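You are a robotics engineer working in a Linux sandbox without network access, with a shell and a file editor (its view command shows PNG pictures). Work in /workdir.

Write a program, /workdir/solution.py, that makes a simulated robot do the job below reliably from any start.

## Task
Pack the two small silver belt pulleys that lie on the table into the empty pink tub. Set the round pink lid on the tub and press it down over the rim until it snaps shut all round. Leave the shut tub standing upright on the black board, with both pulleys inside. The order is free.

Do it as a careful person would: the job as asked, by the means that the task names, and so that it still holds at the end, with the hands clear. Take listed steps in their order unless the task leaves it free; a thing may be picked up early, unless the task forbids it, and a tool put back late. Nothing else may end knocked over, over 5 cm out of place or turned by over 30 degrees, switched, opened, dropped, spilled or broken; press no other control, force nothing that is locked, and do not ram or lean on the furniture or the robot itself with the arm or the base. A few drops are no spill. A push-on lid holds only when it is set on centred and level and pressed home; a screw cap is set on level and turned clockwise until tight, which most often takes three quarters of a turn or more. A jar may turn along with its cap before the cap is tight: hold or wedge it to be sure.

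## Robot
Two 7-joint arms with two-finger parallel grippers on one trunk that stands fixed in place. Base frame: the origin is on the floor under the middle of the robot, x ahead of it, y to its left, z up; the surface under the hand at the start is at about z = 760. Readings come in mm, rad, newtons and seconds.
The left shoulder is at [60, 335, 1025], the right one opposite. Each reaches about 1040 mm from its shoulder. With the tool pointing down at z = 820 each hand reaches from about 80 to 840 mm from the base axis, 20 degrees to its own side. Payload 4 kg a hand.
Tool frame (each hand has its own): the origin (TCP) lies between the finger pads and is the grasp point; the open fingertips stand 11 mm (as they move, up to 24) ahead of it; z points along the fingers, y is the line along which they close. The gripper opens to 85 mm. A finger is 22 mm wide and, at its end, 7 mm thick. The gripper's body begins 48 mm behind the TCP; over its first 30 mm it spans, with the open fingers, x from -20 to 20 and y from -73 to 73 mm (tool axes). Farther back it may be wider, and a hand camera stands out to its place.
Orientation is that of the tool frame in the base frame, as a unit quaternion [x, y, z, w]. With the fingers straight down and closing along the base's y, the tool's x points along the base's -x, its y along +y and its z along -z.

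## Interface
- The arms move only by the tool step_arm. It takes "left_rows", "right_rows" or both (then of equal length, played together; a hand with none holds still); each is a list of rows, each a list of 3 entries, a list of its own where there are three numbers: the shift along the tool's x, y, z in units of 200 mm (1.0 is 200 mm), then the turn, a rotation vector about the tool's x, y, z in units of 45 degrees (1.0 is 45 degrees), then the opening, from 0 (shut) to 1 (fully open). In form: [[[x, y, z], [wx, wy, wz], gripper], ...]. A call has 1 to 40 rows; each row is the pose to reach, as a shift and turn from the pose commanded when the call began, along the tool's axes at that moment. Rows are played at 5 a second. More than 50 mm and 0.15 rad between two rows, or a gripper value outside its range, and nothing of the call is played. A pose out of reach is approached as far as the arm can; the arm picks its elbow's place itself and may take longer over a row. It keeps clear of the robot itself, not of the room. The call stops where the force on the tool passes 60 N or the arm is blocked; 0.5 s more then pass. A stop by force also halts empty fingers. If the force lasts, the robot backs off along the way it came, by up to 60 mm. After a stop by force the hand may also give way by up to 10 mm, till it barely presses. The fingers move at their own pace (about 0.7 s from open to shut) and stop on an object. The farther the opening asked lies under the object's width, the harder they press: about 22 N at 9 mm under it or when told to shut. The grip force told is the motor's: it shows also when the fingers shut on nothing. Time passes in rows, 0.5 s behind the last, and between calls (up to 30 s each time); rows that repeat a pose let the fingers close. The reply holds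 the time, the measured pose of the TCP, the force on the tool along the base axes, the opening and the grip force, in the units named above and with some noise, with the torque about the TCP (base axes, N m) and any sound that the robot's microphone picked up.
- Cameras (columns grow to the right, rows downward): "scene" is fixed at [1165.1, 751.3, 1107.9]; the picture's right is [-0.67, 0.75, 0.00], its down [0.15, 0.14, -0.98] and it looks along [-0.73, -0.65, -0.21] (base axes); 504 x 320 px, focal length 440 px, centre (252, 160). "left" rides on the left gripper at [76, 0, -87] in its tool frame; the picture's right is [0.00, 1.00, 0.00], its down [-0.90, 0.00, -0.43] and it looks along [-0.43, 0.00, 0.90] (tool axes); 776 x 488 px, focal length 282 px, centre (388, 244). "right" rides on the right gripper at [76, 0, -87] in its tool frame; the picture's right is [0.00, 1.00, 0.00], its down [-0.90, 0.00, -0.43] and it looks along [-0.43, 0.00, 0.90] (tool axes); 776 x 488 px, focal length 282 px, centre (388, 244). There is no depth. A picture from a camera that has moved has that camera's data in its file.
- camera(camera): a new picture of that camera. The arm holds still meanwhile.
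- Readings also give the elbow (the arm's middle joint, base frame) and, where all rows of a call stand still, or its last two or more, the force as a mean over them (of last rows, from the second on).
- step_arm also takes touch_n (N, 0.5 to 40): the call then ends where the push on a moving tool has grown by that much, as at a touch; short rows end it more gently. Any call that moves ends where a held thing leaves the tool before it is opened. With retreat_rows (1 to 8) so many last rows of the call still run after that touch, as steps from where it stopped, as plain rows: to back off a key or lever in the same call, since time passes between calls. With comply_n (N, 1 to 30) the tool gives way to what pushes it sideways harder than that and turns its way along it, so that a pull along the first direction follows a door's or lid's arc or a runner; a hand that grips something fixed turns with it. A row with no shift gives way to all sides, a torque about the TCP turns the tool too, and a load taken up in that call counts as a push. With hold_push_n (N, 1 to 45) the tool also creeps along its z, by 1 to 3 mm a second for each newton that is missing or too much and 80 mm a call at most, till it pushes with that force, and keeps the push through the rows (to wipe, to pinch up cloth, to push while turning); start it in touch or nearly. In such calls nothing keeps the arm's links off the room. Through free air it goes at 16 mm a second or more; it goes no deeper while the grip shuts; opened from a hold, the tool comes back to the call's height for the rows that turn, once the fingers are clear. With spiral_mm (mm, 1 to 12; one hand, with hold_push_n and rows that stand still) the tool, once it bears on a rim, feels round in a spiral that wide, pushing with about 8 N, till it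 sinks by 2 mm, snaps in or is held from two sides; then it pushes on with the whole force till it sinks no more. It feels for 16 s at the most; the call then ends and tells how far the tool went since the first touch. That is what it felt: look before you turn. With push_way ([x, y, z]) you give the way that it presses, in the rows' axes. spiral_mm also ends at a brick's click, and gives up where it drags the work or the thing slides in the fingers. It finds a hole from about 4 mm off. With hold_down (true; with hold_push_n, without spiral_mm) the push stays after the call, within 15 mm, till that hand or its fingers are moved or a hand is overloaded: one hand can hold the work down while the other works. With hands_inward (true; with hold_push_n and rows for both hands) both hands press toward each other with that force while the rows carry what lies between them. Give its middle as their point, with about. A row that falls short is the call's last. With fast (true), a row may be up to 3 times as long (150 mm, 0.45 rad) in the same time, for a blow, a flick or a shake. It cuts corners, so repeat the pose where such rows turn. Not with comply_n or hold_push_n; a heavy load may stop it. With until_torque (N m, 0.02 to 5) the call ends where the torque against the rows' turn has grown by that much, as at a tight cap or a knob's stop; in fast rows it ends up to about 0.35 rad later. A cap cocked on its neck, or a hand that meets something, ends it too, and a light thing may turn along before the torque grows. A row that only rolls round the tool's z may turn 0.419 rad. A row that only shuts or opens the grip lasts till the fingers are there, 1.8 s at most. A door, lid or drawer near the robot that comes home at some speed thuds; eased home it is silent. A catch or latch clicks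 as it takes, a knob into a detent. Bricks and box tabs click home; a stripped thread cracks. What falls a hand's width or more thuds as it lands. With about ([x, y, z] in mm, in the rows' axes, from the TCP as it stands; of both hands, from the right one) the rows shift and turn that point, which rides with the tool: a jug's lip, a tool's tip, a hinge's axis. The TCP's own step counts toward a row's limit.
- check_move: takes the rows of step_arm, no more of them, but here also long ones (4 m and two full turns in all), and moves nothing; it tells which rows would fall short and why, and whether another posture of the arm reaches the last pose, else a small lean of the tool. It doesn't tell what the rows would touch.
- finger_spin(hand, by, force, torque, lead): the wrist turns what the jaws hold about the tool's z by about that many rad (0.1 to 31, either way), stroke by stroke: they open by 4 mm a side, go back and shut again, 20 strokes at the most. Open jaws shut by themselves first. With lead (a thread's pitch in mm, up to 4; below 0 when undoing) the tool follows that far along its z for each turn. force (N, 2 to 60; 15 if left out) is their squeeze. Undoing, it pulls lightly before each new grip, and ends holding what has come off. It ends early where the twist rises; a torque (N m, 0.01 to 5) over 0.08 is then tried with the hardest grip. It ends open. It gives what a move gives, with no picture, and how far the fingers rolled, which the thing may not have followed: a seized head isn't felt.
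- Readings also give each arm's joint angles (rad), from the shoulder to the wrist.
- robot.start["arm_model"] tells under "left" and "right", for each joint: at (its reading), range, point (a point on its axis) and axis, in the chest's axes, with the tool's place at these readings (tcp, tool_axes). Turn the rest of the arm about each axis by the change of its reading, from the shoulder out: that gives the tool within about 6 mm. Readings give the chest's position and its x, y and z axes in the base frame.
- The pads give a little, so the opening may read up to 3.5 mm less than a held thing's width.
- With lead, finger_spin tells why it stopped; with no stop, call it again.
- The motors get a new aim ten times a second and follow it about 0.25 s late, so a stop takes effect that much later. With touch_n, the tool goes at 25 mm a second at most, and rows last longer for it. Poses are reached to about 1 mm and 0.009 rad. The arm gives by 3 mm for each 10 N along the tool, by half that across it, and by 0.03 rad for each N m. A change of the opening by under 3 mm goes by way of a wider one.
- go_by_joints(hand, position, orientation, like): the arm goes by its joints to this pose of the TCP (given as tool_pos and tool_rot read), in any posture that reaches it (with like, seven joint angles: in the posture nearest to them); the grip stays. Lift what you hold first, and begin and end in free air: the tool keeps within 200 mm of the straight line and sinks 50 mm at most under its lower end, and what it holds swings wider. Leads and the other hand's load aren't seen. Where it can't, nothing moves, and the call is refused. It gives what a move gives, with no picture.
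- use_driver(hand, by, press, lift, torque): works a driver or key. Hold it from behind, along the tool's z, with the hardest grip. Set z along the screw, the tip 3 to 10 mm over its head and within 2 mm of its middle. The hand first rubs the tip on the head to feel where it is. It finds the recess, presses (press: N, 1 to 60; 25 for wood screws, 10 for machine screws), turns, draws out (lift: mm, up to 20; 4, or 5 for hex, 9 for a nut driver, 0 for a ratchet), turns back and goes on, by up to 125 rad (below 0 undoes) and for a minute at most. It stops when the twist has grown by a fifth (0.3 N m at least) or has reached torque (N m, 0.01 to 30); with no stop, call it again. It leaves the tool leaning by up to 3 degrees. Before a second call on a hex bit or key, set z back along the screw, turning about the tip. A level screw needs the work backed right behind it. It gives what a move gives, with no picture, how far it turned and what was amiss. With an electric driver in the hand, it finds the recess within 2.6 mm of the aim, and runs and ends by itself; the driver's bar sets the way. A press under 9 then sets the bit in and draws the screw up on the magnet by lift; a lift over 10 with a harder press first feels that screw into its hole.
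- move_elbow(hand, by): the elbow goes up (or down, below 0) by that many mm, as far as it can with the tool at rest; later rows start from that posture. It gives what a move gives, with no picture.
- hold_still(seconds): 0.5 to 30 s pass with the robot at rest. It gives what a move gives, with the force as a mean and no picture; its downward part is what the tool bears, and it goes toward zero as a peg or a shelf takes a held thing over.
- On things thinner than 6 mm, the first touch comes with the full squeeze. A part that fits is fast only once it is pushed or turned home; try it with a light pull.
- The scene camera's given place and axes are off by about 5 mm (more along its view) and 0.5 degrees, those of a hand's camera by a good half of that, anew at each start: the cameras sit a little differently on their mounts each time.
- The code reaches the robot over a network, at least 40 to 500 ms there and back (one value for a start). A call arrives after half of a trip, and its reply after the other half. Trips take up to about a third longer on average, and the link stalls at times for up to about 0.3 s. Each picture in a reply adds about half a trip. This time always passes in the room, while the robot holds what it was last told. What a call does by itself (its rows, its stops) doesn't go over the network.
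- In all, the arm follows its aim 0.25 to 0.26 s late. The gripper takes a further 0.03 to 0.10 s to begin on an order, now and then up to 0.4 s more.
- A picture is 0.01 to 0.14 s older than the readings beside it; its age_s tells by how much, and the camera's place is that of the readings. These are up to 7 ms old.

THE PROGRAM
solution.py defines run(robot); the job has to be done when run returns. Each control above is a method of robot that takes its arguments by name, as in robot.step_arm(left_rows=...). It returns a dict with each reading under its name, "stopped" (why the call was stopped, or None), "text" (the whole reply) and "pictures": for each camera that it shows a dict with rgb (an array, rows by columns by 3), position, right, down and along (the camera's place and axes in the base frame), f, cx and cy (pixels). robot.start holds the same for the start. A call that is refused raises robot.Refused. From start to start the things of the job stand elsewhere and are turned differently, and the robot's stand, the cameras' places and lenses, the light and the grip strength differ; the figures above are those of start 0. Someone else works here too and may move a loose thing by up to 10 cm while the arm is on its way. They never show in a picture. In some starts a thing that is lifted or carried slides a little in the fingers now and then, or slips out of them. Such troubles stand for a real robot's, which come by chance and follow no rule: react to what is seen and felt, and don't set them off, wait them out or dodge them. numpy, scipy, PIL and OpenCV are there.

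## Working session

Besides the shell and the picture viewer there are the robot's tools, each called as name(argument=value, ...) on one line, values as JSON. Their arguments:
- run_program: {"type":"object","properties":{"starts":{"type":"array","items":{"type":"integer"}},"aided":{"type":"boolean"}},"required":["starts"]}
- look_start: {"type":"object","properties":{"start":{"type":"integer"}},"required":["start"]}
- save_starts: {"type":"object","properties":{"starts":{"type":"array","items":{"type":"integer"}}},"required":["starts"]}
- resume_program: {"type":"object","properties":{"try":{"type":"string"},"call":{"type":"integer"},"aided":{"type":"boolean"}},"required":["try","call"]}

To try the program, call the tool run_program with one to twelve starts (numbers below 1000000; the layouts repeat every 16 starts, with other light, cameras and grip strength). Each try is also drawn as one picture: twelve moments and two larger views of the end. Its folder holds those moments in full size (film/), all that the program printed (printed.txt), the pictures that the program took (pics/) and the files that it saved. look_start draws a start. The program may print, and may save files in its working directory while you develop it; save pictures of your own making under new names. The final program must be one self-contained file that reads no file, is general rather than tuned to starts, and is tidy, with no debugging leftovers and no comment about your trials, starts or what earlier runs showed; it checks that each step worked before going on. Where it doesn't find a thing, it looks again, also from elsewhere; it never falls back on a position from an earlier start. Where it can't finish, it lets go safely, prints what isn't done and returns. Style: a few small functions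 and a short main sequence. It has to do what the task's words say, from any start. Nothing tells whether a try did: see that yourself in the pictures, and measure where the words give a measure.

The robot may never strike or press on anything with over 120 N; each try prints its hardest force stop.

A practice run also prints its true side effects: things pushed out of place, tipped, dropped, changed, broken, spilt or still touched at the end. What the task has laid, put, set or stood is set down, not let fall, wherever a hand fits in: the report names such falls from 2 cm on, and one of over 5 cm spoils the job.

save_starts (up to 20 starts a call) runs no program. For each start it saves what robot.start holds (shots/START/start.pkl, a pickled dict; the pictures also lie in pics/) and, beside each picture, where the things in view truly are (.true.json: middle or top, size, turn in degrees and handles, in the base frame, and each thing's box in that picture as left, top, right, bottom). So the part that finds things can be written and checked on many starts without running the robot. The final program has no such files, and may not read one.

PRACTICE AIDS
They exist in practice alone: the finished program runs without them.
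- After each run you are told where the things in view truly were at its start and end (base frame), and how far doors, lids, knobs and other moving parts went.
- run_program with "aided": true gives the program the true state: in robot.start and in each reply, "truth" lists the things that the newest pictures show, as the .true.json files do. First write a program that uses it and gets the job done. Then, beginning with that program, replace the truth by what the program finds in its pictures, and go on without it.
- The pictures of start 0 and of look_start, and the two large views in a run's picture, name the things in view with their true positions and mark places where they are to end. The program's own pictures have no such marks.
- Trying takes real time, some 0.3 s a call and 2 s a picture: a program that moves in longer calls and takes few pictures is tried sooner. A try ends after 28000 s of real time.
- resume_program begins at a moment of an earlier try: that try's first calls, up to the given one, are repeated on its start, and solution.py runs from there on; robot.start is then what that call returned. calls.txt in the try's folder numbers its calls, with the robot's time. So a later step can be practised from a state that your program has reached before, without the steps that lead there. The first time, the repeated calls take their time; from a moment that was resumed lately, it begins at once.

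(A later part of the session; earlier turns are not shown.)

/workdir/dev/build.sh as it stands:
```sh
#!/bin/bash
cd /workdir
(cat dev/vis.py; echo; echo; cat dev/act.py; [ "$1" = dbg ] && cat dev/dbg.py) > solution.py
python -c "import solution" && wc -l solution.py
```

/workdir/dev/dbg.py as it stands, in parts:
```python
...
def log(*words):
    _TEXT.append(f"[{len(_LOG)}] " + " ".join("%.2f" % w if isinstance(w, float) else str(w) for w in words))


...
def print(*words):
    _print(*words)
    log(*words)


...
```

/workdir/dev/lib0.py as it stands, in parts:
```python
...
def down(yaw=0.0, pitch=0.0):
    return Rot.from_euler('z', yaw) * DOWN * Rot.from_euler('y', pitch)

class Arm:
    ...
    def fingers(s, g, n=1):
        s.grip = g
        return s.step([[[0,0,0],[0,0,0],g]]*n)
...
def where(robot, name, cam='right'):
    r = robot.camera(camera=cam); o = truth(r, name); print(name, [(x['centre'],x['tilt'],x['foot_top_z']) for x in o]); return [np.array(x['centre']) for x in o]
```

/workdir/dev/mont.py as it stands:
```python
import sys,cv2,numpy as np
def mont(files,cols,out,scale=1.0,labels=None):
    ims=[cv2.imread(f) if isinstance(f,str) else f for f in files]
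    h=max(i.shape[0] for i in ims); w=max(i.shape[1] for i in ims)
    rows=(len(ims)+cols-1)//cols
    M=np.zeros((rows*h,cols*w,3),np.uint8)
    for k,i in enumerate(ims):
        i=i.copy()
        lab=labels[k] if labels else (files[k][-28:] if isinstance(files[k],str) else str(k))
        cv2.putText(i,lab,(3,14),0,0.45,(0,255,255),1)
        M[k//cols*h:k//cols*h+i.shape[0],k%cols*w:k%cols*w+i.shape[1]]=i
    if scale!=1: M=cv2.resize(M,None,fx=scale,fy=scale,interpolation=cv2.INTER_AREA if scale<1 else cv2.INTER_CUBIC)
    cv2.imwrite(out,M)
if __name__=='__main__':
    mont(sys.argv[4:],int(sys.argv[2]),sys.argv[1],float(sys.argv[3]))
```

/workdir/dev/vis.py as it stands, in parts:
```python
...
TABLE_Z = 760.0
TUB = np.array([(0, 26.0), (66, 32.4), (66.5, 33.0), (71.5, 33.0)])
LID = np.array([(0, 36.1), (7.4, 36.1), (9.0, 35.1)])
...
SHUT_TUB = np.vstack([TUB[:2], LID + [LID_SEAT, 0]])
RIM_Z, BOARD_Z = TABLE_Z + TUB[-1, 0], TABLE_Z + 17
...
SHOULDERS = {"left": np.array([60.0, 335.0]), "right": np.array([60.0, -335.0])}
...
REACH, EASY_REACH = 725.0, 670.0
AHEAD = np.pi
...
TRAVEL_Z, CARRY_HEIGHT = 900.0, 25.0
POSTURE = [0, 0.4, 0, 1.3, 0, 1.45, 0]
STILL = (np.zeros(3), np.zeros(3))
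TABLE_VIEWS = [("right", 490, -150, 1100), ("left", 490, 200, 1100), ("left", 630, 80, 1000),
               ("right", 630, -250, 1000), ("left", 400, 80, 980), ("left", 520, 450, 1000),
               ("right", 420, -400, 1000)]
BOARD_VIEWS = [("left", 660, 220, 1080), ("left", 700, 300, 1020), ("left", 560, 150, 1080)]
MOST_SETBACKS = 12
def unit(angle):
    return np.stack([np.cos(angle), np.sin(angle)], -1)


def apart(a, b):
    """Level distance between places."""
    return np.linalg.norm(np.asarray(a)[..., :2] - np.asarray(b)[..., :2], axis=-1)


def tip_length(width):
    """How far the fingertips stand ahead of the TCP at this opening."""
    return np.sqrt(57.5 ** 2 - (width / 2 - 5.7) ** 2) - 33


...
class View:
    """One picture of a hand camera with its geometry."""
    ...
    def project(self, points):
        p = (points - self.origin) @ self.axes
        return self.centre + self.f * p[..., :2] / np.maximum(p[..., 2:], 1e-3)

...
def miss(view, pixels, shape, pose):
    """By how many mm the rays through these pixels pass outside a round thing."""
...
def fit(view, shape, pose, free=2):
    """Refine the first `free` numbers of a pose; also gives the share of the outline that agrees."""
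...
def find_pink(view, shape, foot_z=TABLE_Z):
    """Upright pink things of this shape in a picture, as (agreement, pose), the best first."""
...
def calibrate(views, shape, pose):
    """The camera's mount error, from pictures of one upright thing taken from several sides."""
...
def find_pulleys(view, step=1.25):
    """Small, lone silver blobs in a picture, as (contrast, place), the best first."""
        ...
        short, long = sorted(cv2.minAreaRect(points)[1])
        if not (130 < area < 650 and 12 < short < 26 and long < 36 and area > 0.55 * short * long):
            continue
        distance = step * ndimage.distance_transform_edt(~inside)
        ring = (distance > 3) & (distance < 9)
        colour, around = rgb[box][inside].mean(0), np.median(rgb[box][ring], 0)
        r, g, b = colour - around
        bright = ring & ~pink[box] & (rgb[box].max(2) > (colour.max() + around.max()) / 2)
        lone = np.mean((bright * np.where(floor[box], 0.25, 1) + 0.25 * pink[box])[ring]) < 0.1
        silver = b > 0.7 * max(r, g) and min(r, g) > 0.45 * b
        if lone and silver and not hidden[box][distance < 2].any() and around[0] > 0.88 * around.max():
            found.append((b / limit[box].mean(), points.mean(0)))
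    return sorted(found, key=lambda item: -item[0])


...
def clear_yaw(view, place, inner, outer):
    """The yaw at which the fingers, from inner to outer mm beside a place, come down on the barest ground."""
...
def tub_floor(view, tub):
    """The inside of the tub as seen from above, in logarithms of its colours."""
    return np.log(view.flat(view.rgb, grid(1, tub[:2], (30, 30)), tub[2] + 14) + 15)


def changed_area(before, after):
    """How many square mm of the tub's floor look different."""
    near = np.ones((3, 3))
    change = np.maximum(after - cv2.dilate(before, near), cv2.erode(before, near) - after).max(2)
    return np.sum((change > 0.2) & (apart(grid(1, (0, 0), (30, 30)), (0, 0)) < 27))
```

```bash
cd /workdir/dev && cat act.py && cat dbg.py && cat dload.py && cat show.py
```

```text
class Setback(Exception):
    """A step has not worked and is to be begun again."""


class Slip(Setback):
    """What a hand held has left its fingers."""


def require(condition, trouble):
    if not condition:
        raise Setback(trouble)


def pointing_down(yaw):
    return Rotation.from_euler("z", yaw) * Rotation.from_quat([0, 1, 0, 0])


class Hand:
    """One arm with its gripper and camera; the tool always points down."""

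    def __init__(self, robot, side):
        self.robot, self.side, self.shoulder = robot, side, SHOULDERS[side]
        self.mount, self.yaw, self.opening = None, AHEAD, 85
        self.load_width, self.picked_at = None, None
        self.rest = np.array([420.0, 1.3 * self.shoulder[1], 1080.0])
        self.read(robot.start)

    def read(self, reply):
        self.pos = np.array(reply[f"{self.side}_tool_pos"])
        self.rot = Rotation.from_quat(reply[f"{self.side}_tool_rot"])
        self.width = reply[f"{self.side}_gripper_width"]
        return reply

    def unwind(self):
        """Go to the resting place in a posture that leaves the wrist free to turn both ways."""
        self.yaw = AHEAD
        self.read(self.robot.go_by_joints(hand=self.side, position=list(self.rest), like=POSTURE,
                                          orientation=list(pointing_down(AHEAD).as_quat())))

    def play(self, rows, **options):
        rows = [[list(shift / 200), list(turn / (np.pi / 4)), self.opening / 85] for shift, turn in rows]
        reply = self.read(self.robot.step_arm(**{f"{self.side}_rows": rows}, **options))
        if self.load_width is not None and self.width < self.load_width - 8:
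            self.load_width = None
            raise Slip("the load slipped out of the fingers")
        return reply

    def stroke(self, target, stride, **options):
        """One straight move; gives the reason why it was stopped, if it was."""
        shift = self.rot.inv().apply(target - self.pos)
        turn = (self.rot.inv() * pointing_down(self.yaw)).as_rotvec()
        count = int(max(np.linalg.norm(shift) / stride, np.linalg.norm(turn) / 0.13)) + 1
        rows = [(shift * k / count, turn * k / count) for k in range(1, count + 1)]
        return self.play(rows, **options)["stopped"] or ""

    def move(self, place, z, yaw=None):
        self.yaw, target = self.yaw if yaw is None else yaw, np.r_[place[:2], z]
        for _ in range(3):
            stop = self.stroke(target, 40)
            require(not stop or "left the tool" in stop, f"the {self.side} arm was stopped: {stop}")
            if np.linalg.norm(target - self.pos) < 5:
                return
        raise Setback(f"the {self.side} hand does not get to {target.round()}")

    def line_up(self, place, z, yaw=None, within=1.5):
        """Move, and correct the move until the TCP is this close to the vertical through the place."""
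        for _ in range(12):
            self.move(place, z, yaw)
            if apart(self.pos, place) < within:
                return

    def rise(self, z=TRAVEL_Z):
        if self.pos[2] < z - 5:
            self.move(self.pos, z)

    def feel_down(self, z, stride=6, force=2.0):
        """Go down as far as z; tells whether something was touched on the way."""
        return "force" in self.stroke(np.r_[self.pos[:2], z], stride, touch_n=force)

    def push_down(self, force):
        """Creep down until the tool bears with this force; tells whether a snap was heard."""
        return "snap" in self.play([STILL] * 14, hold_push_n=force)["text"]

    def set_fingers(self, opening):
        self.opening, self.load_width = opening, None
        self.play([STILL])

    def look(self):
        picture = self.robot.camera(camera=self.side)["pictures"][self.side]
        return View(picture, self.pos, self.rot, self.width, self.mount)

    def look_down(self, place, z=TRAVEL_Z, offset=60):
        """A picture with the camera over a place and the fingers out of the way."""
        self.move(place[:2] + offset * unit(AHEAD), z, AHEAD)
        return self.look()

    def straddle(self, place, z, yaw, opening=85):
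        """Come down with the open fingers on both sides of a thing."""
        self.opening = opening
        self.line_up(place, self.pos[2], yaw)
        require(not self.feel_down(z), "something is in the way of the fingers")

    def grip(self, width):
        self.set_fingers(0)
        require(abs(self.width - width) < 4, "the fingers have not closed on the thing")
        self.load_width, self.picked_at = self.width, self.pos

    def let_go(self):
        """Put back what is held, open the fingers and go up."""
        if self.load_width is not None:
            self.load_width = None
            self.move(self.picked_at, self.pos[2])
            self.feel_down(self.picked_at[2] - 2)
        if self.opening == 0:
            self.set_fingers(min(self.width + 12, 85))
        self.rise()

    def park(self):
        if np.linalg.norm(self.pos - self.rest) > 10:
            self.rise()
            self.opening = 85
            self.move(self.rest, self.rest[2], AHEAD)


def best_pink(view, kinds, least, hidden_by=None):
    """The pose of the best match for any (shape, height of the foot), or None."""
    found = [item for shape, z in kinds for item in find_pink(view, shape, z) if item[0] > least]
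    if hidden_by is not None:
        found = [(share, pose) for share, pose in found
                 if pose[2] > BOARD_Z or miss(view, view.project(pose[None, :3]), TUB, hidden_by)[0] > 0]
    return max(found, key=lambda item: item[0])[1] if found else None


def best_pulley(view):
    """The place of the clearest loose pulley within reach, or None."""
    places = [place for contrast, place in find_pulleys(view)
              if contrast > 2.2 and min(apart(place, shoulder) for shoulder in SHOULDERS.values()) < REACH]
    return places[0] if places else None


def close_in(hand, place, finder, name, within=15, **pose):
    """Look down on a thing, following it if it has been moved; gives its place and the picture."""
    for _ in range(3):
        view = hand.look_down(place, **pose)
        expected, place = place, finder(view)
        require(place is not None, f"the {name} is not where it was seen")
        if apart(place, expected) < within:
            return place, view
    raise Setback(f"the {name} does not keep still")


def open_tub(view):
    return best_pink(view, [(TUB, TABLE_Z)], 0.7)


def look_into_tub(hand, tub):
    hand.opening = 45
    tub, view = close_in(hand, tub, open_tub, "tub", z=885, within=4)
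    return tub, tub_floor(view, tub)


def pick_pulley(hand, seen_at):
    def pulley_here(view):
        near = [place for _, place in find_pulleys(view) if apart(place, seen_at) < 120]
        return min(near, key=lambda place: apart(place, seen_at), default=None)
    place, view = close_in(hand, seen_at, pulley_here, "pulley")
    hand.straddle(place, TABLE_Z + 8 + tip_length(17), clear_yaw(view, place, 16, 64), opening=45)
    hand.grip(17)
    hand.rise(885)


def lower_into_tub(hand, tub, aside):
    """Take the held pulley as deep into the tub as the fingers go and release it there."""
    tub, _ = close_in(hand, tub, open_tub, "tub", z=885)
    hand.line_up(tub[:2] + [aside, 0], 868)
    touched = hand.feel_down(805, stride=4)
    log("in tub", touched, hand.pos)
    require(touched and hand.pos[2] < 824, "the fingers do not go into the tub")
    hand.move(hand.pos, hand.pos[2] + 2.5)
    hand.set_fingers(max(hand.width + 3.5, 21.5))
    hand.move(hand.pos, hand.pos[2] + 5)
    hand.set_fingers(12)
    hand.rise(885)


class Job:
    """The two hands and the steps of the work."""

    def __init__(self, robot):
        self.hands = {side: Hand(robot, side) for side in SHOULDERS}
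        self.views, self.done = {}, 0

    def use(self, side):
        """This hand, with the other one out of its way."""
        for hand in self.hands.values():
            if hand.side != side:
                hand.park()
        self.hands[side].rise()
        return self.hands[side]

    def search(self, finder, name, viewpoints=TABLE_VIEWS):
        """Look from one place after another until the finder has something."""
        for side, *target in viewpoints:
            key = (side, *target)
            if key not in self.views:
                hand = self.use(side)
                hand.opening = 85
                hand.move(target, target[2], AHEAD)
                self.views[key] = hand.look()
            found = finder(self.views[key])
            if found is not None:
                return found
        raise Setback(f"the {name} is nowhere to be seen")

    def search_tub(self):
        kinds = [(TUB, TABLE_Z), (SHUT_TUB, TABLE_Z)]
        return self.search(lambda view: best_pink(view, kinds, 0.65), "upright tub")

    def calibrated(self, side, tub, shape):
        """This hand, its camera's mount having been measured on the tub."""
        hand = self.use(side)
        if hand.mount is None:
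            tub, view = close_in(hand, tub, lambda v: best_pink(v, [(shape, TABLE_Z)], 0.6), "tub", z=960, offset=30)
            views = [view]
            for turn in (-1.5, 0, 1.5):
                hand.move(tub, 885, AHEAD + turn)
                views.append(hand.look())
            hand.mount = calibrate(views, shape, tub)
            require(hand.mount is not None, "the pictures of the tub do not agree")
        return hand

    def hand_for(self, place, shape=TUB):
        """The hand nearest to a place, and the tub, which is first brought within that hand's reach."""
        side, other = sorted(SHOULDERS, key=lambda s: apart(SHOULDERS[s], place))
        tub = self.search_tub()
        if apart(tub, SHOULDERS[side]) > EASY_REACH:
            spot = self.search(find_table_spot, "room for the tub")
            tub = self.carry_tub(self.calibrated(other, tub, shape), tub, shape, np.r_[spot, TABLE_Z])
        return self.calibrated(side, tub, shape), tub

    def carry_tub(self, hand, tub, shape, goal):
        """Carry the tub low over the table and set it down at the goal; gives its new pose."""
        top, radius = shape[-1]
        tub, _ = close_in(hand, tub, lambda view: best_pink(view, [(shape, TABLE_Z)], 0.75), "tub")
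        hand.straddle(tub, TABLE_Z + top - 5, AHEAD)
        found, share = fit(hand.look(), shape, tub)
        log("between fingers", found - tub, share)
        require(share > 0.6 and apart(found, tub) < 5, "the tub is not between the fingers")
        hand.grip(2 * radius + 1)
        reach_down = hand.pos[2] - TABLE_Z
        hand.move(tub, TABLE_Z + CARRY_HEIGHT + reach_down)
        _, share = fit(hand.look(), shape, np.r_[hand.pos - [0, 0, reach_down], 0, 0], 5)
        log("carried", _, share)
        hand.move(goal, hand.pos[2])
        touched = hand.feel_down(goal[2] + reach_down - 6, stride=3)
        log("set down", touched, hand.pos[2] - reach_down)
        require(touched, "the tub has found nothing to stand on")
        hand.set_fingers(85)
        hand.rise(TRAVEL_Z + 20)
        return close_in(hand, goal, lambda view: best_pink(view, [(shape, goal[2])], 0.75), "tub", z=hand.pos[2])[0]

    def pack_pulley(self):
        place = self.search(best_pulley, "next pulley")
        hand, tub = self.hand_for(place)
        tub, before = look_into_tub(hand, tub)
        try:
            pick_pulley(hand, place)
            lower_into_tub(hand, tub, aside=4 if self.done else -4)
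        except Slip as trouble:
            print(trouble)
            hand.rise(885)
        tub, after = look_into_tub(hand, tub)
        log("change", changed_area(before, after))
        require(changed_area(before, after) > 60, "the pulley is not in the tub")

    def set_lid(self):
        kinds = [(LID, z) for z in (TABLE_Z, BOARD_Z, RIM_Z - 1)]
        tub = self.search_tub()
        lid = self.search(lambda view: best_pink(view, kinds[:1], 0.7, hidden_by=tub), "lid")
        hand, tub = self.hand_for(lid)
        lid, view = close_in(hand, lid, lambda v: best_pink(v, kinds, 0.75), "lid")
        hand.straddle(lid, lid[2] + 17, clear_yaw(view, lid, 42, 80))
        hand.grip(73.5)
        hand.rise(RIM_Z + 32)
        for _ in range(3):
            tub, view = close_in(hand, tub, open_tub, "tub", z=RIM_Z + 32, offset=68)
            lid, share = fit(view, LID, np.r_[hand.pos - [0, 0, 17], 0, 0], 5)
            offset = lid[:3] - hand.pos
            log("lid in hand", offset, lid[3:], share, "tub", tub)
            require(share > 0.5 and np.hypot(*lid[3:]) < 6, "the lid sits askew in the fingers")
            hand.line_up(tub[:2] - offset[:2], RIM_Z + 2.5 - offset[2], within=0.5)
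            log("lined up", hand.pos + offset - tub[:3])
            hand.push_down(2)
            log("lid touch", hand.pos + offset - tub[:3])
            if RIM_Z - 7 < hand.pos[2] + offset[2] < RIM_Z - 2.5:
                log("snap", hand.push_down(15), hand.pos + offset - tub[:3], fit(hand.look(), SHUT_TUB, tub))
                hand.set_fingers(85)
                hand.rise()
                return
            hand.rise(RIM_Z + 32)
        raise Setback("the lid does not go over the rim")

    def press_lid(self):
        tub = self.search_tub()
        hand, tub = self.hand_for(tub, SHUT_TUB)
        hand.opening = 56
        tub, _ = close_in(hand, tub, lambda view: best_pink(view, [(SHUT_TUB, TABLE_Z)], 0.75), "shut tub")
        seated = TABLE_Z + SHUT_TUB[-1, 0] + tip_length(56)
        for turn in (-np.pi / 4, np.pi / 4):
            hand.line_up(tub, seated + 12, AHEAD + turn)
            require(hand.feel_down(seated - 5, stride=3), "the fingertips have missed the lid")
            log("press touch", hand.pos[2] - seated)
            log("snap", hand.push_down(28), hand.pos[2] - seated)
            hand.rise(seated + 12)
        hand.rise()

    def stand_on_board(self):
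        spot = self.search(find_board_spot, "board", BOARD_VIEWS)
        hand, tub = self.hand_for(spot, SHUT_TUB)
        self.carry_tub(hand, tub, SHUT_TUB, np.r_[spot, BOARD_Z])


def run(robot):
    job = Job(robot)
    steps = [("first pulley packed", job.pack_pulley), ("second pulley packed", job.pack_pulley),
             ("lid set on", job.set_lid), ("lid pressed home", job.press_lid),
             ("tub stood on the board", job.stand_on_board)]
    for hand in job.hands.values():
        hand.unwind()
    setbacks = 0
    while job.done < len(steps) and setbacks < MOST_SETBACKS:
        name, step = steps[job.done]
        job.views.clear()
        try:
            step()
            job.done += 1
            log("done:", name)
        except (Setback, robot.Refused) as trouble:
            print(f"setback ({name}): {trouble}")
            setbacks += 1
            for hand in job.hands.values():
                hand.let_go()
    for hand in job.hands.values():
        hand.park()
    for name, _ in steps[job.done:]:
        print("NOT done:", name)


import pickle
np.set_printoptions(precision=1, suppress=True, linewidth=200)
_LOG, _TEXT = [], []


def log(*words):
    _TEXT.append(f"[{len(_LOG)}] " + " ".join("%.2f" % w if isinstance(w, float) else str(w) for w in words))


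_print = print


def print(*words):
    _print(*words)
    log(*words)


_look, _run, _play = Hand.look, run, Hand.play


def _logged_look(self):
    reply = self.robot.camera(camera=self.side)
    picture = reply["pictures"][self.side]
    import inspect
    tag = "/".join(f.function for f in inspect.stack()[1:6] if f.function not in ("run", "look_down", "<module>", "_logged_run"))
    _LOG.append(dict(tag=tag, side=self.side, pic=picture, pos=self.pos.copy(), rot=self.rot.as_quat(), width=self.width,
                     truth=reply.get("truth"), mount=self.mount))
    return View(picture, self.pos, self.rot, self.width, self.mount)


def _logged_play(self, rows, **options):
    before = self.pos.copy()
    try:
        reply = _play(self, rows, **options)
    except Setback:
        print("  SLIP", self.side, before, "->", self.pos, self.width)
        raise
    extra = [l for l in reply["text"].split("\n") if l.startswith("heard")]
    if extra or (reply["stopped"] and "as much as was asked" not in reply["stopped"]):
        log("  ", self.side, "t=%.0f" % reply["time"], self.pos, self.width, (reply["stopped"] or "")[:90], extra)
    return reply


def _logged_run(robot):
    try:
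        _run(robot)
    finally:
        pickle.dump(_LOG, open("log.pkl", "wb"))
        open("dbg.txt", "w").write("\n".join(_TEXT) + "\n")


Hand.look, Hand.play, run = _logged_look, _logged_play, _logged_run
import pickle,glob,json,numpy as np,cv2
def load():
    out={}
    for f in sorted(glob.glob('/workdir/runs/*/data*.pkl')):
        out[f.split('/')[-2]]=pickle.load(open(f,'rb'))
    return out
def shots():
    out=[]
    for d in sorted(glob.glob('/workdir/shots/*'),key=lambda s:int(s.split('/')[-1])):
        s=pickle.load(open(d+'/start.pkl','rb'))
        for side in ('left','right'):
            tr={}
            for c in ('left','right','scene'):
                for o in json.load(open(f'{d}/pics/000_{c}.true.json'))['things']: tr[(o['name'],tuple(o['centre']))]=o
            out.append(dict(tag='start'+d.split('/')[-1],side=side,pic=s['pictures'][side],pos=np.array(s[side+'_tool_pos']),rot=s[side+'_tool_rot'],width=85.,truth=list(tr.values())))
    return out
def logs(pattern='*'):
    out={}
    for f in sorted(glob.glob(f'/workdir/runs/{pattern}/log.pkl')):
        out[f.split('/')[-2]]=pickle.load(open(f,'rb'))
    return out
def mk(x,V=None,mount='own'):
    import vis
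    from scipy.spatial.transform import Rotation
    return (V or vis.View)(x['pic'],x['pos'],Rotation.from_quat(x['rot']),x['width'],x.get('mount') if isinstance(mount,str) else mount)
def tr(x,n): return [o for o in (x['truth'] or []) if o['name']==n]
def everything():
    D=load(); D['shots']=shots(); D.update(logs()); out=[]; 
    for k,d in D.items():
        seen=set()
        for i,x in enumerate(d):
            if not x.get('truth'): continue
            key=(x['tag'],x['side'],tuple(np.round(x['pos']/15)),str([o['centre'] for o in x['truth'] if o['name'] in('belt pulley','pink tub','pink tub lid')]))
            if key in seen: continue
            seen.add(key); out.append((k,i,x))
    return out
import sys,pickle; sys.path.insert(0,'/workdir/dev')
from mont import mont
L=pickle.load(open(f'/workdir/runs/{sys.argv[1]}/log.pkl','rb'))
sel=range(len(L)) if len(sys.argv)<3 else eval(sys.argv[2])
sc=float(sys.argv[3]) if len(sys.argv)>3 else 0.36
mont([L[i]['pic']['rgb'][...,::-1].copy() for i in sel],int(2.2/sc),'/workdir/dev/m1.png',sc,[f"{i} {L[i]['side'][0]} {L[i]['tag']} {L[i]['pos'].round()}" for i in sel])
```

```bash
cd /workdir && dev/build.sh dbg && ls runs | tail -30 && cat dev/t8.py && cat dev/t5.py && cat dev/t3.py
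```

```text
687 solution.py
006_start2
006_start4
006_start7
006_start8
007_start2
008_start0
008_start11
008_start4
008_start5
008_start7
008_start9
009_start10
009_start15
009_start2
010_start0
011_start11
011_start3
011_start5
011_start8
012_start0
013_start5
014_start5
015_start1
015_start11
015_start12
015_start2
015_start3
015_start4
015_start6
015_start7
import sys,time; sys.path.insert(0,'dev')
from dload import *; from vis import *; from mont import mont
np.set_printoptions(precision=1,suppress=True,linewidth=200)
def mk(x): return View(x['pic'],x['pos'],Rotation.from_quat(x['rot']),x['width'],np.zeros(6) if x.get('mount') is None else x['mount'])
def tr(x,n): return [o for o in x['truth'] if o['name']==n]
ims=[];lab=[]
for k,L in logs(sys.argv[1]).items():
    for i,x in enumerate(L):
        if x['tag'].startswith('close_in/set_lid'):
            v=mk(x); l=tr(x,'pink tub lid')[0]; t=tr(x,'pink tub')
            lp,a=fit(v,LID,np.r_[l['centre'][:2],l['foot_top_z'][0],0,0],5 if x['width']<80 else 3)
            s=f"{k} {i} m{x['mount']} lid err {lp[:3]-np.r_[l['centre'][:2],l['foot_top_z'][0]]} tilt {lp[3:]} {l['tilt']} a{a:.2f}"
            im=cv2.resize(x['pic']['rgb'][...,::-1],None,fx=2,fy=2,interpolation=cv2.INTER_CUBIC)
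            if x['width']<80:
                tp,b=fit(v,TUB,np.r_[t[0]['centre'][:2],760,0,0],2)
                tp3,b=fit(v,TUB,np.r_[t[0]['centre'][:2],760,0,0],3)
                s+=f" tub err {tp[:2]-t[0]['centre'][:2]} z{tp3[2]:.1f}"
                for sh,p in ((LID,lp),(TUB,tp)):
                    for q in edge_pixels(v,sh,p,3)[0]: cv2.circle(im,tuple(np.int32(q*2+1)),1,(0,255,0),-1)
                ims.append(im[0:800,520:1030]); lab.append(f'{k} {i}')
            print(s)
mont(ims[:8],4,'dev/m1.png',0.8,lab)
import sys,time; sys.path.insert(0,'dev')
from dload import *; from vis import *; from mont import mont
np.set_printoptions(precision=1,suppress=True,linewidth=200)
D=load(); D['shots']=shots()
def mk(x,m=np.zeros(6)): return View(x['pic'],x['pos'],Rotation.from_quat(x['rot']),x['width'],m)
def tr(x,n): return [o for o in x['truth'] if o['name']==n]
t0=time.time()
for k,d in D.items():
    for i,x in enumerate(d):
        if x['tag'] not in('survey','board','lid','tub','fallen') and k!='shots': continue
        v=mk(x); s=''
        for name,shape in (('pink tub',TUB),('pink tub lid',LID)):
            f=find_pink(v,shape); T=tr(x,name)
            s+=' | '+name[-3:]+(' tilt%d'%T[0]['tilt'] if T and T[0]['tilt'] else '')+' '
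            if T:
                c=np.array(T[0]['centre']); ring=c+np.c_[unit(np.arange(8)*np.pi/4)*33,np.zeros(8)]
                s+='vis%.1f '%sample(v.free,v.project(ring)[None]).mean()
            for a,p in f[:2]:
                if a>0.3: s+='%.2f(%s) '%(a,'%.0f'%apart(p,T[0]['centre']) if T else '-')
        print(k,x['tag'],x['side'][0],s)
print(time.time()-t0)
import sys,time; sys.path.insert(0,'dev')
from dload import *; from vis import *; from mont import mont
import vis_old
from multiprocessing import Pool
cv2.setNumThreads(1)
np.set_printoptions(precision=1,suppress=True,linewidth=200)
def crop(x,c,half=40):
    g=np.linspace(-half,half,100); P=np.stack(np.broadcast_arrays(c[0]+g[:,None],c[1]+g[None],771),-1)
    return sample(x['pic']['rgb'],mk(x).project(P))[...,::-1].copy()
E=[e for e in everything() if e[2]['tag'] in('survey','pulley','lying','board') or e[0]=='shots' or e[2]['tag'].startswith(('search','close_in/pick_pulley'))]
E=[e for e in E if not (e[0] in('011_start11','011_start3','015_start3') and e[1]>16)]
def one(j):
    k,i,x=E[j]; v=mk(x); res=[]
    f=(vis_old.find_pulleys if 'old' in sys.argv else find_pulleys)(v)
    T=[np.array(o['centre']) for o in tr(x,'belt pulley')]; tub=[o['centre'] for o in tr(x,'pink tub')]
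    f=[q for q in f if min(apart(q[1],s) for s in SHOULDERS.values())<740]
    for t in T:
        if tub and apart(t,tub[0])<33 or t[2]>790: continue
        ring=t+np.c_[unit(np.arange(8)*np.pi/4)*16,np.full(8,4)]
        if sample(v.free,v.project(ring)[None]).min()<1 : continue
        m=[q for q in f if apart(q[1],t)<13]
        res.append(('hit',m[0][0],apart(m[0][1],t)) if m else ('miss',crop(x,t),'m %d'%apart(t,v.origin)))
    for q in f:
        if all(apart(q[1],t)>13 for t in T): res.append(('FP',crop(x,q[1]),'FP %.1f'%q[0],(k,i,q[1])))
    return res
R=sum(Pool().map(one,range(len(E))),[])
h=np.array([r[1:] for r in R if r[0]=='hit']); print(len(E),'hits',len(h),'miss',sum(r[0]=='miss' for r in R),'strength',np.percentile(h[:,0],[0,3,10,50]),'err',np.percentile(h[:,1],[50,95,100]))
F=[r for r in R if r[0]=='FP']; print(len(F),'FPs',[(r[2],r[3][2].round().tolist()) for r in F][:12])
B=[r for r in R if r[0]=='FP'][:32]+[r for r in R if r[0]=='miss' and int(r[2][2:])<400][:48]; mont([r[1] for r in B],16,'dev/m1.png',1,[r[2] for r in B])
```

run_program(starts=[1], aided=true)

```text
start 1: the program ran to its end; ended at 301 s after 145 calls; force stops 0; side effects: none; picture: runs/016_start1/film.png
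truly, at the start (base frame, mm): belt pulley middle [513.0, 331.0, 768.0], turned 113.0 degrees; pink tub middle [562.0, 65.0, 796.0], turned -114.0 degrees; belt pulley middle [535.0, 221.0, 768.0], turned 17.0 degrees; black board middle [784.0, 173.0, 768.0], turned -92.0 degrees; pink tub lid middle [480.0, -240.0, 765.0], turned -90.0 degrees; eraser middle [650.0, -270.0, 766.0], turned -110.0 degrees; yellow sticky flag middle [724.0, -68.0, 760.0], turned 138.0 degrees; small screwdriver middle [763.0, -144.0, 767.0], turned -53.0 degrees
truly, at the end (base frame, mm): pink tub middle [719.0, 106.0, 813.0], turned -115.0 degrees; black board middle [784.0, 173.0, 768.0], turned -92.0 degrees; marker pen middle [660.0, -400.0, 769.0], turned -78.0 degrees; white block middle [785.0, 406.0, 883.0]; sponge middle [670.0, -570.0, 776.0]; eraser middle [650.0, -270.0, 766.0], turned -110.0 degrees; cardboard box lid middle [811.0, 404.0, 874.0], turned to -0.0 degrees (shut 0.0, open 150.0)
truly, parts that move: cardboard box lid turns from 0 (shut) to 150 (open) degrees: -0 at the start, -0 to -0 on the way, -0 at the end
setback (first pulley packed): the pictures of the tub do not agree
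```

```bash
cd /workdir && cat runs/016_start1/dbg.txt; ls runs/016_start1; python dev/t8.py '016*'
```

```text
[5] setback (first pulley packed): the pictures of the tub do not agree
[13] in tub True [471.5  48.1 815.6]
[14] change 922
[14] done: first pulley packed
[18] in tub True [479.4  47.1 815.6]
[19] change 459
[19] done: second pulley packed
[26] lid in hand [ -0.1  -0.1 -17.5] [-0.5 -0.9] 0.99 tub [475.2  46.9 760.    0.    0. ]
[26] lined up [ 0.5 -0.2 74.3]
[26] lid touch [ 0.7  0.1 67. ]
[26]    right t=216 [476.9  47.7 843.3] 73.90  ['heard: snap']
[27] snap True [ 1.7  0.6 65.8] (array([477.5,  48.1, 760. ,   0. ,   0. ]), np.float64(1.0))
[27] done: lid set on
[29] press touch 0.30
[29] snap False -0.90
[29]    left t=245 [479.3  46.2 855.9] 55.90 stopped in row 1 (left hand): the held thing left the tool; the commanded pose is now the  []
[29] press touch 0.20
[29] snap False -0.80
[29]    left t=258 [479.7  45.8 863.9] 55.20 stopped in row 1 (left hand): the held thing left the tool; the commanded pose is now the  []
[29] done: lid pressed home
[33] between fingers [-0.7  0.4  0.   0.   0. ] 0.93
[34] carried [480.   47.  782.5   0.4  -0.2] 0.98
[34] set down True 777.10
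[35] done: tub stood on the board
calls.txt
dbg.txt
film
film.png
log.pkl
pics
printed.txt
solution.py
016_start1 24 m[ 1.2  0.4 -3.1  2.4 -0.8 -0.4] lid err [ 0.2 -0.3  1.2] tilt [0. 0.] 0 a1.00
016_start1 25 m[ 1.2  0.4 -3.1  2.4 -0.8 -0.4] lid err [-0.6  0.3 -0.7] tilt [-0.6 -0.9] 0 a0.99 tub err [-0.8 -0.1] z759.7
```

View /workdir/runs/016_start1/film.png

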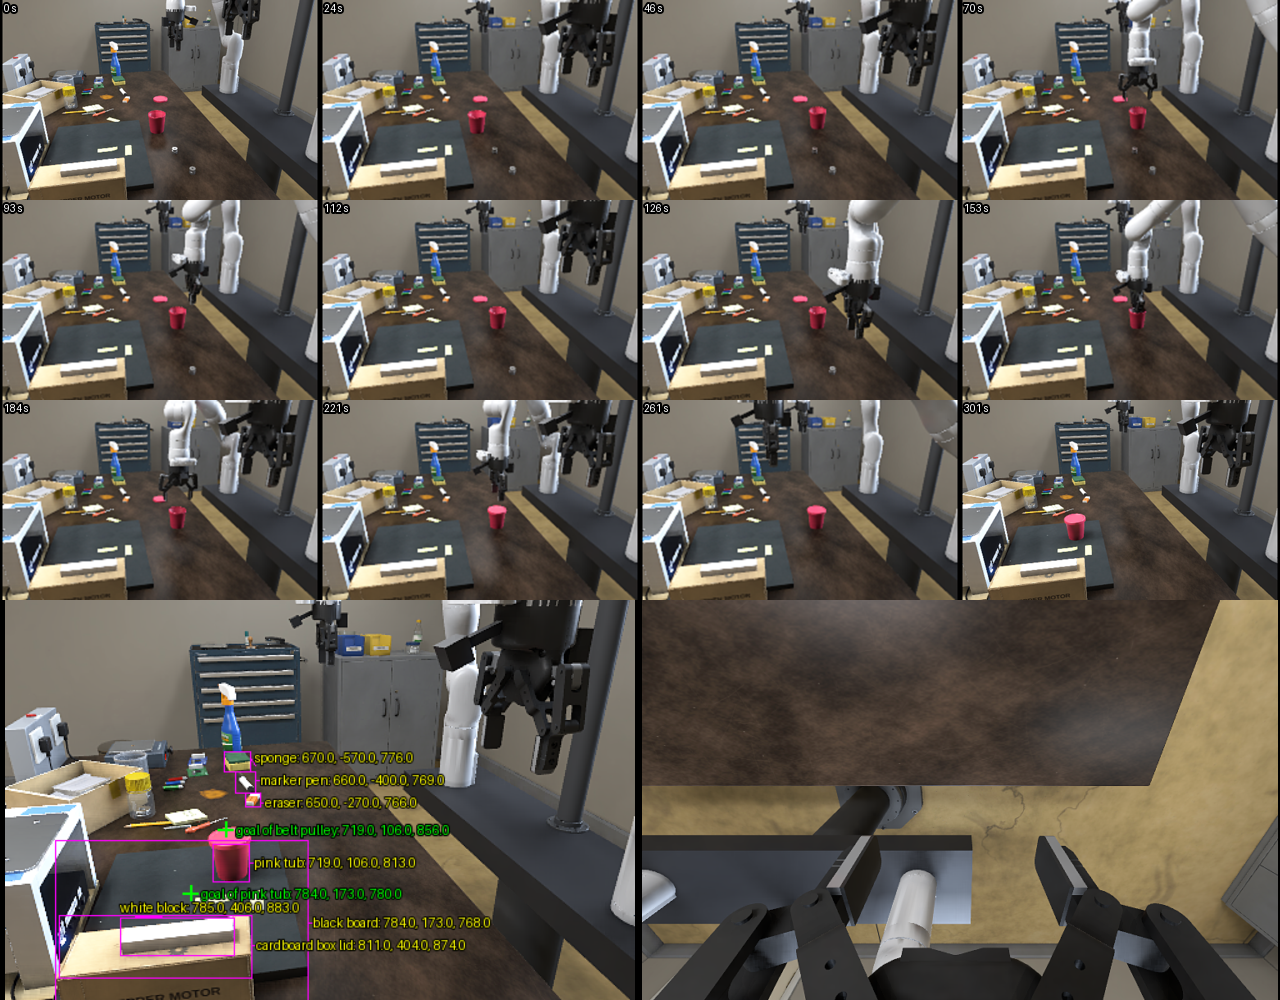

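```bash
cd /workdir && time python dev/t3.py
```

```text
213 hits 249 miss 23 strength [1.9 2.7 3.4 6. ] err [ 3.   8.4 11.9]
13 FPs [('FP 2.7', [240.0, 184.0]), ('FP 2.7', [241.0, -185.0]), ('FP 0.7', [383.0, -4.0]), ('FP 0.8', [767.0, 501.0]), ('FP 0.9', [637.0, 509.0]), ('FP 0.8', [765.0, 496.0]), ('FP 2.7', [423.0, 247.0]), ('FP 2.1', [780.0, -365.0]), ('FP 1.8', [379.0, 182.0]), ('FP 0.6', [341.0, -364.0]), ('FP 0.5', [229.0, -38.0]), ('FP 0.8', [764.0, 491.0])]
real	1m44.256s
user	2m15.682s
sys	0m19.981s
```

View /workdir/dev/m1.png

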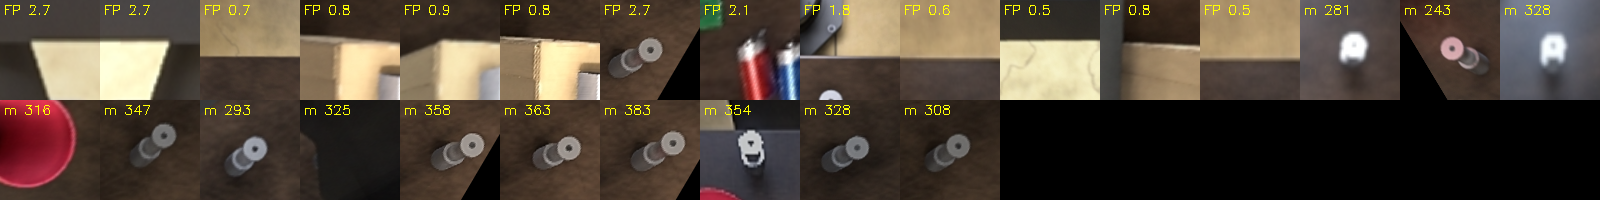

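```bash
cd /workdir && python - <<'E'
s=open('dev/vis.py').read()
s=s.replace("""        lone = np.mean((bright * np.where(floor[box], 0.25, 1) + 0.25 * pink[box])[ring]) < 0.1
""","""        unlike = floor[box] & (floor[box][inside].mean() < 0.5)
        lone = np.mean((bright * np.where(unlike, 0.25, 1) + 0.25 * pink[box])[ring]) < 0.1
""")
s=s.replace("""TABLE_VIEWS = [("right", 490, -150, 1100), ("left", 490, 200, 1100), ("left", 630, 80, 1000),
               ("right", 630, -250, 1000), ("left", 400, 80, 980), ("left", 520, 450, 1000),
               ("right", 420, -400, 1000)]""","""TABLE_VIEWS = [("right", 490, -150, 1100), ("left", 490, 200, 1100), ("left", 350, 300, 1000),
               ("left", 350, 80, 1000), ("left", 630, 80, 1000), ("left", 560, 420, 1000),
               ("right", 350, -150, 1000), ("right", 420, -400, 1000), ("right", 630, -250, 1000)]""")
open('dev/vis.py','w').write(s)
E
cat > dev/act.py <<'E'
class Setback(Exception):
    """A step has not worked and is to be begun again."""


class Slip(Setback):
    """What a hand held has left its fingers."""


class LooseLid(Setback):
    """The lid has turned out not to be home."""


def require(condition, trouble, kind=Setback):
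    if not condition:
        raise kind(trouble)


def pointing_down(yaw):
    return Rotation.from_euler("z", yaw) * Rotation.from_quat([0, 1, 0, 0])


class Hand:
    """One arm with its gripper and camera; the tool always points down."""

    def __init__(self, robot, side):
        self.robot, self.side = robot, side
        self.mount, self.yaw, self.opening = None, AHEAD, 85
        self.load_width, self.picked_at, self.carry_z = None, None, None
        self.rest = np.array([420.0, 1.3 * SHOULDERS[side][1], 1080.0])
        self.read(robot.start)

    def read(self, reply):
        self.pos = np.array(reply[f"{self.side}_tool_pos"])
        self.rot = Rotation.from_quat(reply[f"{self.side}_tool_rot"])
        self.width = reply[f"{self.side}_gripper_width"]
        return reply

    def unwind(self):
        """Go to the resting place in a posture that leaves the wrist free to turn both ways."""
        self.yaw = AHEAD
        self.read(self.robot.go_by_joints(hand=self.side, position=list(self.rest), like=POSTURE,
                                          orientation=list(pointing_down(AHEAD).as_quat())))

    def play(self, rows, **options):
        rows = [[list(shift / 200), list(turn / (np.pi / 4)), self.opening / 85] for shift, turn in rows]
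        reply = self.read(self.robot.step_arm(**{f"{self.side}_rows": rows}, **options))
        if self.load_width is not None and self.width < self.load_width - 8:
            self.load_width = None
            raise Slip("the load slipped out of the fingers")
        return reply

    def stroke(self, target, stride, **options):
        """One straight move; gives the reason why it was stopped, if it was."""
        shift = self.rot.inv().apply(target - self.pos)
        turn = (self.rot.inv() * pointing_down(self.yaw)).as_rotvec()
        count = min(int(max(np.linalg.norm(shift) / stride, np.linalg.norm(turn) / 0.13)) + 1, 40)
        rows = [(shift * k / count, turn * k / count) for k in range(1, count + 1)]
        return self.play(rows, **options)["stopped"] or ""

    def move(self, place, z, yaw=None):
        self.yaw, target = self.yaw if yaw is None else yaw, np.r_[place[:2], z]
        for _ in range(3):
            stop = self.stroke(target, 40)
            require(not stop or "left the tool" in stop, f"the {self.side} arm was stopped: {stop}")
            if np.linalg.norm(target - self.pos) < 5:
                return
        raise Setback(f"the {self.side} hand does not get to {target.round()}")

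    def line_up(self, place, z, yaw=None, within=1.5):
        """Move, and correct the move until the TCP is this close to the vertical through the place."""
        for _ in range(12):
            self.move(place, z, yaw)
            if apart(self.pos, place) < within:
                return

    def rise(self, z=TRAVEL_Z):
        if self.pos[2] < z - 5:
            self.move(self.pos, z)

    def feel_down(self, z, stride=6, force=2.0):
        """Go down as far as z; tells whether something was touched on the way."""
        return "force" in self.stroke(np.r_[self.pos[:2], z], stride, touch_n=force)

    def push_down(self, force):
        """Creep down until the tool bears with this force; tells whether a snap was heard."""
        return "snap" in self.play([STILL] * 14, hold_push_n=force)["text"]

    def set_fingers(self, opening):
        self.opening, self.load_width = opening, None
        self.play([STILL])

    def look(self):
        picture = self.robot.camera(camera=self.side)["pictures"][self.side]
        return View(picture, self.pos, self.rot, self.width, self.mount)

    def look_down(self, place, z=TRAVEL_Z, offset=60):
        """A picture with the camera over a place and the fingers out of the way."""
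        self.move(place[:2] + offset * unit(AHEAD), z, AHEAD)
        return self.look()

    def straddle(self, place, z, yaw, opening=85):
        """Come down with the open fingers on both sides of a thing."""
        self.opening = opening
        self.line_up(place, self.pos[2], yaw)
        require(not self.feel_down(z), "something is in the way of the fingers")

    def lift(self, width, z):
        """Grip a thing of this width and raise the TCP to z."""
        self.set_fingers(0)
        require(abs(self.width - width) < 4, "the fingers have not closed on the thing")
        self.load_width, self.picked_at, self.carry_z = self.width, self.pos, z
        self.move(self.pos, z)

    def put_back(self):
        """Set what is held down where it was picked up."""
        if self.load_width is not None:
            self.rise(self.carry_z)
            self.move(self.picked_at, self.pos[2])
            self.feel_down(self.picked_at[2] - 2)

    def let_go(self):
        if self.opening == 0:
            self.set_fingers(min(self.width + 12, 85))
        self.rise()

    def park(self):
        if np.linalg.norm(self.pos - self.rest) > 10:
            self.rise()
            self.opening = 85
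            self.move(self.rest, self.rest[2], AHEAD)


def pink_finder(shape, heights, least=0.75, wanted=lambda view, pose: True):
    """A function that gives the pose of the best match in a picture, or None."""
    def finder(view):
        found = [(share, pose) for z in heights for share, pose in find_pink(view, shape, z)
                 if share > least and wanted(view, pose)]
        return max(found, key=lambda item: item[0])[1] if found else None
    return finder


def close_in(hand, place, finder, name, within=15, **pose):
    """Look down on a thing, following it if it has been moved; gives its place and the picture."""
    for _ in range(3):
        view = hand.look_down(place, **pose)
        expected, place = place, finder(view)
        require(place is not None, f"the {name} is not where it was seen")
        if apart(place, expected) < within:
            return place, view
    raise Setback(f"the {name} does not keep still")


def close_in_on_tub(hand, tub, shape, **options):
    return close_in(hand, tub, pink_finder(shape, [tub[2]]), "tub", **options)


def look_into_tub(hand, tub):
    hand.opening = 45
    tub, view = close_in_on_tub(hand, tub, TUB, z=885, within=4)
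    return tub, tub_floor(view, tub)


def pick_pulley(hand, seen_at):
    def pulley_here(view):
        near = [place for contrast, place in find_pulleys(view) if contrast > 1.5 and apart(place, seen_at) < 120]
        return min(near, key=lambda place: apart(place, seen_at), default=None)
    place, view = close_in(hand, seen_at, pulley_here, "pulley")
    hand.straddle(place, TABLE_Z + 8 + tip_length(17), clear_yaw(view, place, 16, 64), opening=45)
    hand.lift(17, 885)


def lower_into_tub(hand, tub, aside):
    """Take the held pulley as deep into the tub as the fingers go and release it there."""
    tub, _ = close_in_on_tub(hand, tub, TUB, z=885)
    hand.line_up(tub[:2] + [aside, 0], 868)
    touched = hand.feel_down(805, stride=4)
    log("in tub", touched, hand.pos)
    require(touched and hand.pos[2] < 824, "the fingers do not go into the tub")
    hand.move(hand.pos, hand.pos[2] + 2.5)
    hand.set_fingers(max(hand.width + 3.5, 21.5))
    hand.move(hand.pos, hand.pos[2] + 5)
    hand.set_fingers(12)
    hand.rise(885)


def pick_lid(hand, seen_at):
    lid, view = close_in(hand, seen_at, pink_finder(LID, [TABLE_Z, BOARD_Z, RIM_Z - 2]), "lid")
    hand.straddle(lid, lid[2] + 17, clear_yaw(view, lid, 42, 80))
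    hand.lift(73.5, RIM_Z + 32)


def seat_lid(hand, tub):
    """Lower the held lid, centred, over the tub's rim and push it down."""
    for _ in range(3):
        tub, view = close_in_on_tub(hand, tub, TUB, z=RIM_Z + 32, offset=68)
        lid, share = fit(view, LID, np.r_[hand.pos - [0, 0, 17], 0, 0], 5)
        offset = lid[:3] - hand.pos
        log("lid in hand", offset, lid[3:], share, "tub", tub)
        require(share > 0.5 and np.hypot(*lid[3:]) < 6, "the lid sits askew in the fingers")
        hand.line_up(tub[:2] - offset[:2], RIM_Z + 2.5 - offset[2], within=0.5)
        log("lined up", hand.pos + offset - tub[:3])
        hand.push_down(2)
        log("lid touch", hand.pos + offset - tub[:3])
        if RIM_Z - 7 < hand.pos[2] + offset[2] < RIM_Z - 2.5:
            snapped = hand.push_down(15)
            log("snap", snapped, hand.pos + offset - tub[:3])
            if snapped or hand.pos[2] + offset[2] > RIM_Z - 12:
                hand.set_fingers(85)
                hand.rise()
                return
        hand.rise(RIM_Z + 32)
    raise Setback("the lid does not go over the rim")


def carry_tub(hand, tub, shape, goal):
    """Carry the tub low over the table and set it down at the goal; gives its new pose."""
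    top, radius = shape[-1]
    tub, _ = close_in_on_tub(hand, tub, shape)
    hand.straddle(tub, tub[2] + top - 5, AHEAD)
    found, share = fit(hand.look(), shape, tub)
    log("between fingers", found - tub, share)
    require(share > 0.6 and apart(found, tub) < 5, "the tub is not between the fingers")
    reach_down = hand.pos[2] - tub[2]
    hand.lift(2 * radius + 1, TABLE_Z + CARRY_HEIGHT + reach_down)
    held, share = fit(hand.look(), shape, np.r_[hand.pos - [0, 0, reach_down], 0, 0], 5)
    log("carried", held, share)
    require(share > 0.8 and np.hypot(*held[3:]) < 8, "the tub does not hang straight in the fingers")
    hand.move(goal, hand.pos[2])
    touched = hand.feel_down(goal[2] + reach_down - 6, stride=3)
    log("set down", touched, hand.pos[2] - reach_down)
    require(touched, "the tub has found nothing to stand on", LooseLid if shape is SHUT_TUB else Setback)
    hand.set_fingers(85)
    hand.rise(TRAVEL_Z + 20)
    return close_in_on_tub(hand, goal, shape, z=hand.pos[2])[0]


class Job:
    """The two hands and the steps of the work."""

    def __init__(self, robot):
        self.hands = {side: Hand(robot, side) for side in SHOULDERS}
        self.views, self.decoys = {}, []
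        self.done, self.setbacks = 0, 0

    def use(self, side):
        """This hand, with the other one out of its way."""
        for hand in self.hands.values():
            if hand.side != side:
                hand.park()
        self.hands[side].rise()
        return self.hands[side]

    def search(self, finder, name, viewpoints=TABLE_VIEWS):
        """Look from one place after another, a little differently after each setback."""
        aside = 25 * min(self.setbacks, 1) * unit(2.4 * self.setbacks)
        for viewpoint in viewpoints:
            if viewpoint not in self.views:
                side, x, y, z = viewpoint
                hand = self.use(side)
                hand.opening = 85
                hand.move(aside + [x, y], z, AHEAD)
                self.views[viewpoint] = hand.look()
            found = finder(self.views[viewpoint])
            if found is not None:
                return found
        raise Setback(f"the {name} is nowhere to be seen")

    def search_tub(self, shape):
        return self.search(pink_finder(shape, [TABLE_Z], 0.7), "upright tub")

    def next_pulley(self, view):
        """The place of the clearest loose pulley within reach, or None."""
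        for contrast, place in find_pulleys(view):
            in_reach = min(apart(place, shoulder) for shoulder in SHOULDERS.values()) < REACH
            if contrast > 2.2 and in_reach and sum(apart(place, decoy) < 20 for decoy in self.decoys) < 3:
                return place
        return None

    def calibrated(self, side, tub, shape):
        """This hand, its camera's mount having been measured on the tub."""
        hand = self.use(side)
        if hand.mount is None:
            tub, view = close_in_on_tub(hand, tub, shape, z=960, offset=30)
            views = [view]
            for turn in (-1.5, 0, 1.5):
                hand.move(tub, 885, AHEAD + turn)
                views.append(hand.look())
            hand.mount = calibrate(views, shape, tub)
            require(hand.mount is not None, "the pictures of the tub do not agree")
        return hand

    def hand_for(self, place, tub, shape):
        """The hand nearest to a place, and the tub, which is first brought within that hand's reach."""
        side, other = sorted(SHOULDERS, key=lambda s: apart(SHOULDERS[s], place))
        if apart(tub, SHOULDERS[side]) > EASY_REACH:
            spot = self.search(find_table_spot, "room for the tub")
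            tub = carry_tub(self.calibrated(other, tub, shape), tub, shape, np.r_[spot, TABLE_Z])
        return self.calibrated(side, tub, shape), tub

    def pack_pulley(self):
        place = self.search(self.next_pulley, "next pulley")
        hand, tub = self.hand_for(place, self.search_tub(TUB), TUB)
        tub, before = look_into_tub(hand, tub)
        self.decoys.append(place)
        try:
            pick_pulley(hand, place)
            self.decoys.clear()
            lower_into_tub(hand, tub, aside=4 if self.done else -4)
        except Slip as trouble:
            print(trouble)
            hand.rise(885)
        tub, after = look_into_tub(hand, tub)
        log("change", changed_area(before, after))
        require(changed_area(before, after) > 60, "the pulley is not in the tub")

    def set_lid(self):
        tub = self.search_tub(TUB)

        def beside_tub(view, pose):
            return miss(view, view.project(pose[None, :3]), TUB, tub)[0] > 0
        lid = self.search(pink_finder(LID, [TABLE_Z, BOARD_Z], 0.7, beside_tub), "lid")
        hand, tub = self.hand_for(lid, tub, TUB)
        for _ in range(3):
            try:
                pick_lid(hand, lid)
                return seat_lid(hand, tub)
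            except Slip as trouble:
                print(trouble)
                lid = hand.pos
                hand.let_go()
        raise Setback("the lid does not stay in the fingers")

    def press_lid(self):
        """Press the lid near its edge at four places and feel that it lies at the height of a shut one."""
        tub = self.search_tub(SHUT_TUB)
        hand, tub = self.hand_for(tub, tub, SHUT_TUB)
        hand.opening = 56
        tub, _ = close_in_on_tub(hand, tub, SHUT_TUB)
        seated = TABLE_Z + SHUT_TUB[-1, 0] + tip_length(56)
        for turn in (-np.pi / 4, np.pi / 4):
            hand.line_up(tub, seated + 12, AHEAD + turn)
            require(hand.feel_down(seated - 5, stride=3), "the fingertips have missed the lid")
            log("press touch", hand.pos[2] - seated)
            snapped = hand.push_down(28)
            log("snap", snapped, hand.pos[2] - seated)
            proud = hand.pos[2] - seated
            hand.rise(seated + 12)
        hand.rise()
        require(proud < 1, "the lid stands proud of the rim", LooseLid)

    def stand_on_board(self):
        spot = self.search(find_board_spot, "board", BOARD_VIEWS)
        hand, tub = self.hand_for(spot, self.search_tub(SHUT_TUB), SHUT_TUB)
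        carry_tub(hand, tub, SHUT_TUB, np.r_[spot, BOARD_Z])


def attempt(robot, action):
    """Run an action; gives what went wrong, or None."""
    try:
        action()
    except (Setback, robot.Refused) as trouble:
        print(f"{action.__name__}: {trouble}")
        return trouble
    return None


def run(robot):
    job = Job(robot)
    hands = job.hands.values()
    steps = [("first pulley packed", job.pack_pulley), ("second pulley packed", job.pack_pulley),
             ("lid set on", job.set_lid), ("lid pressed home", job.press_lid),
             ("tub stood on the board", job.stand_on_board)]
    for hand in hands:
        attempt(robot, hand.unwind)
    while job.done < len(steps) and job.setbacks < MOST_SETBACKS:
        job.views.clear()
        trouble = attempt(robot, steps[job.done][1])
        if trouble is None:
            log("done:", steps[job.done][0])
            job.done += 1
            continue
        job.setbacks += 1
        job.done -= isinstance(trouble, LooseLid)
        for hand in hands:
            attempt(robot, hand.put_back)
            attempt(robot, hand.let_go)
    for hand in hands:
        attempt(robot, hand.park)
    for name, _ in steps[job.done:]:
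        print("NOT done:", name)
E
dev/build.sh dbg
```

```text
732 solution.py
```

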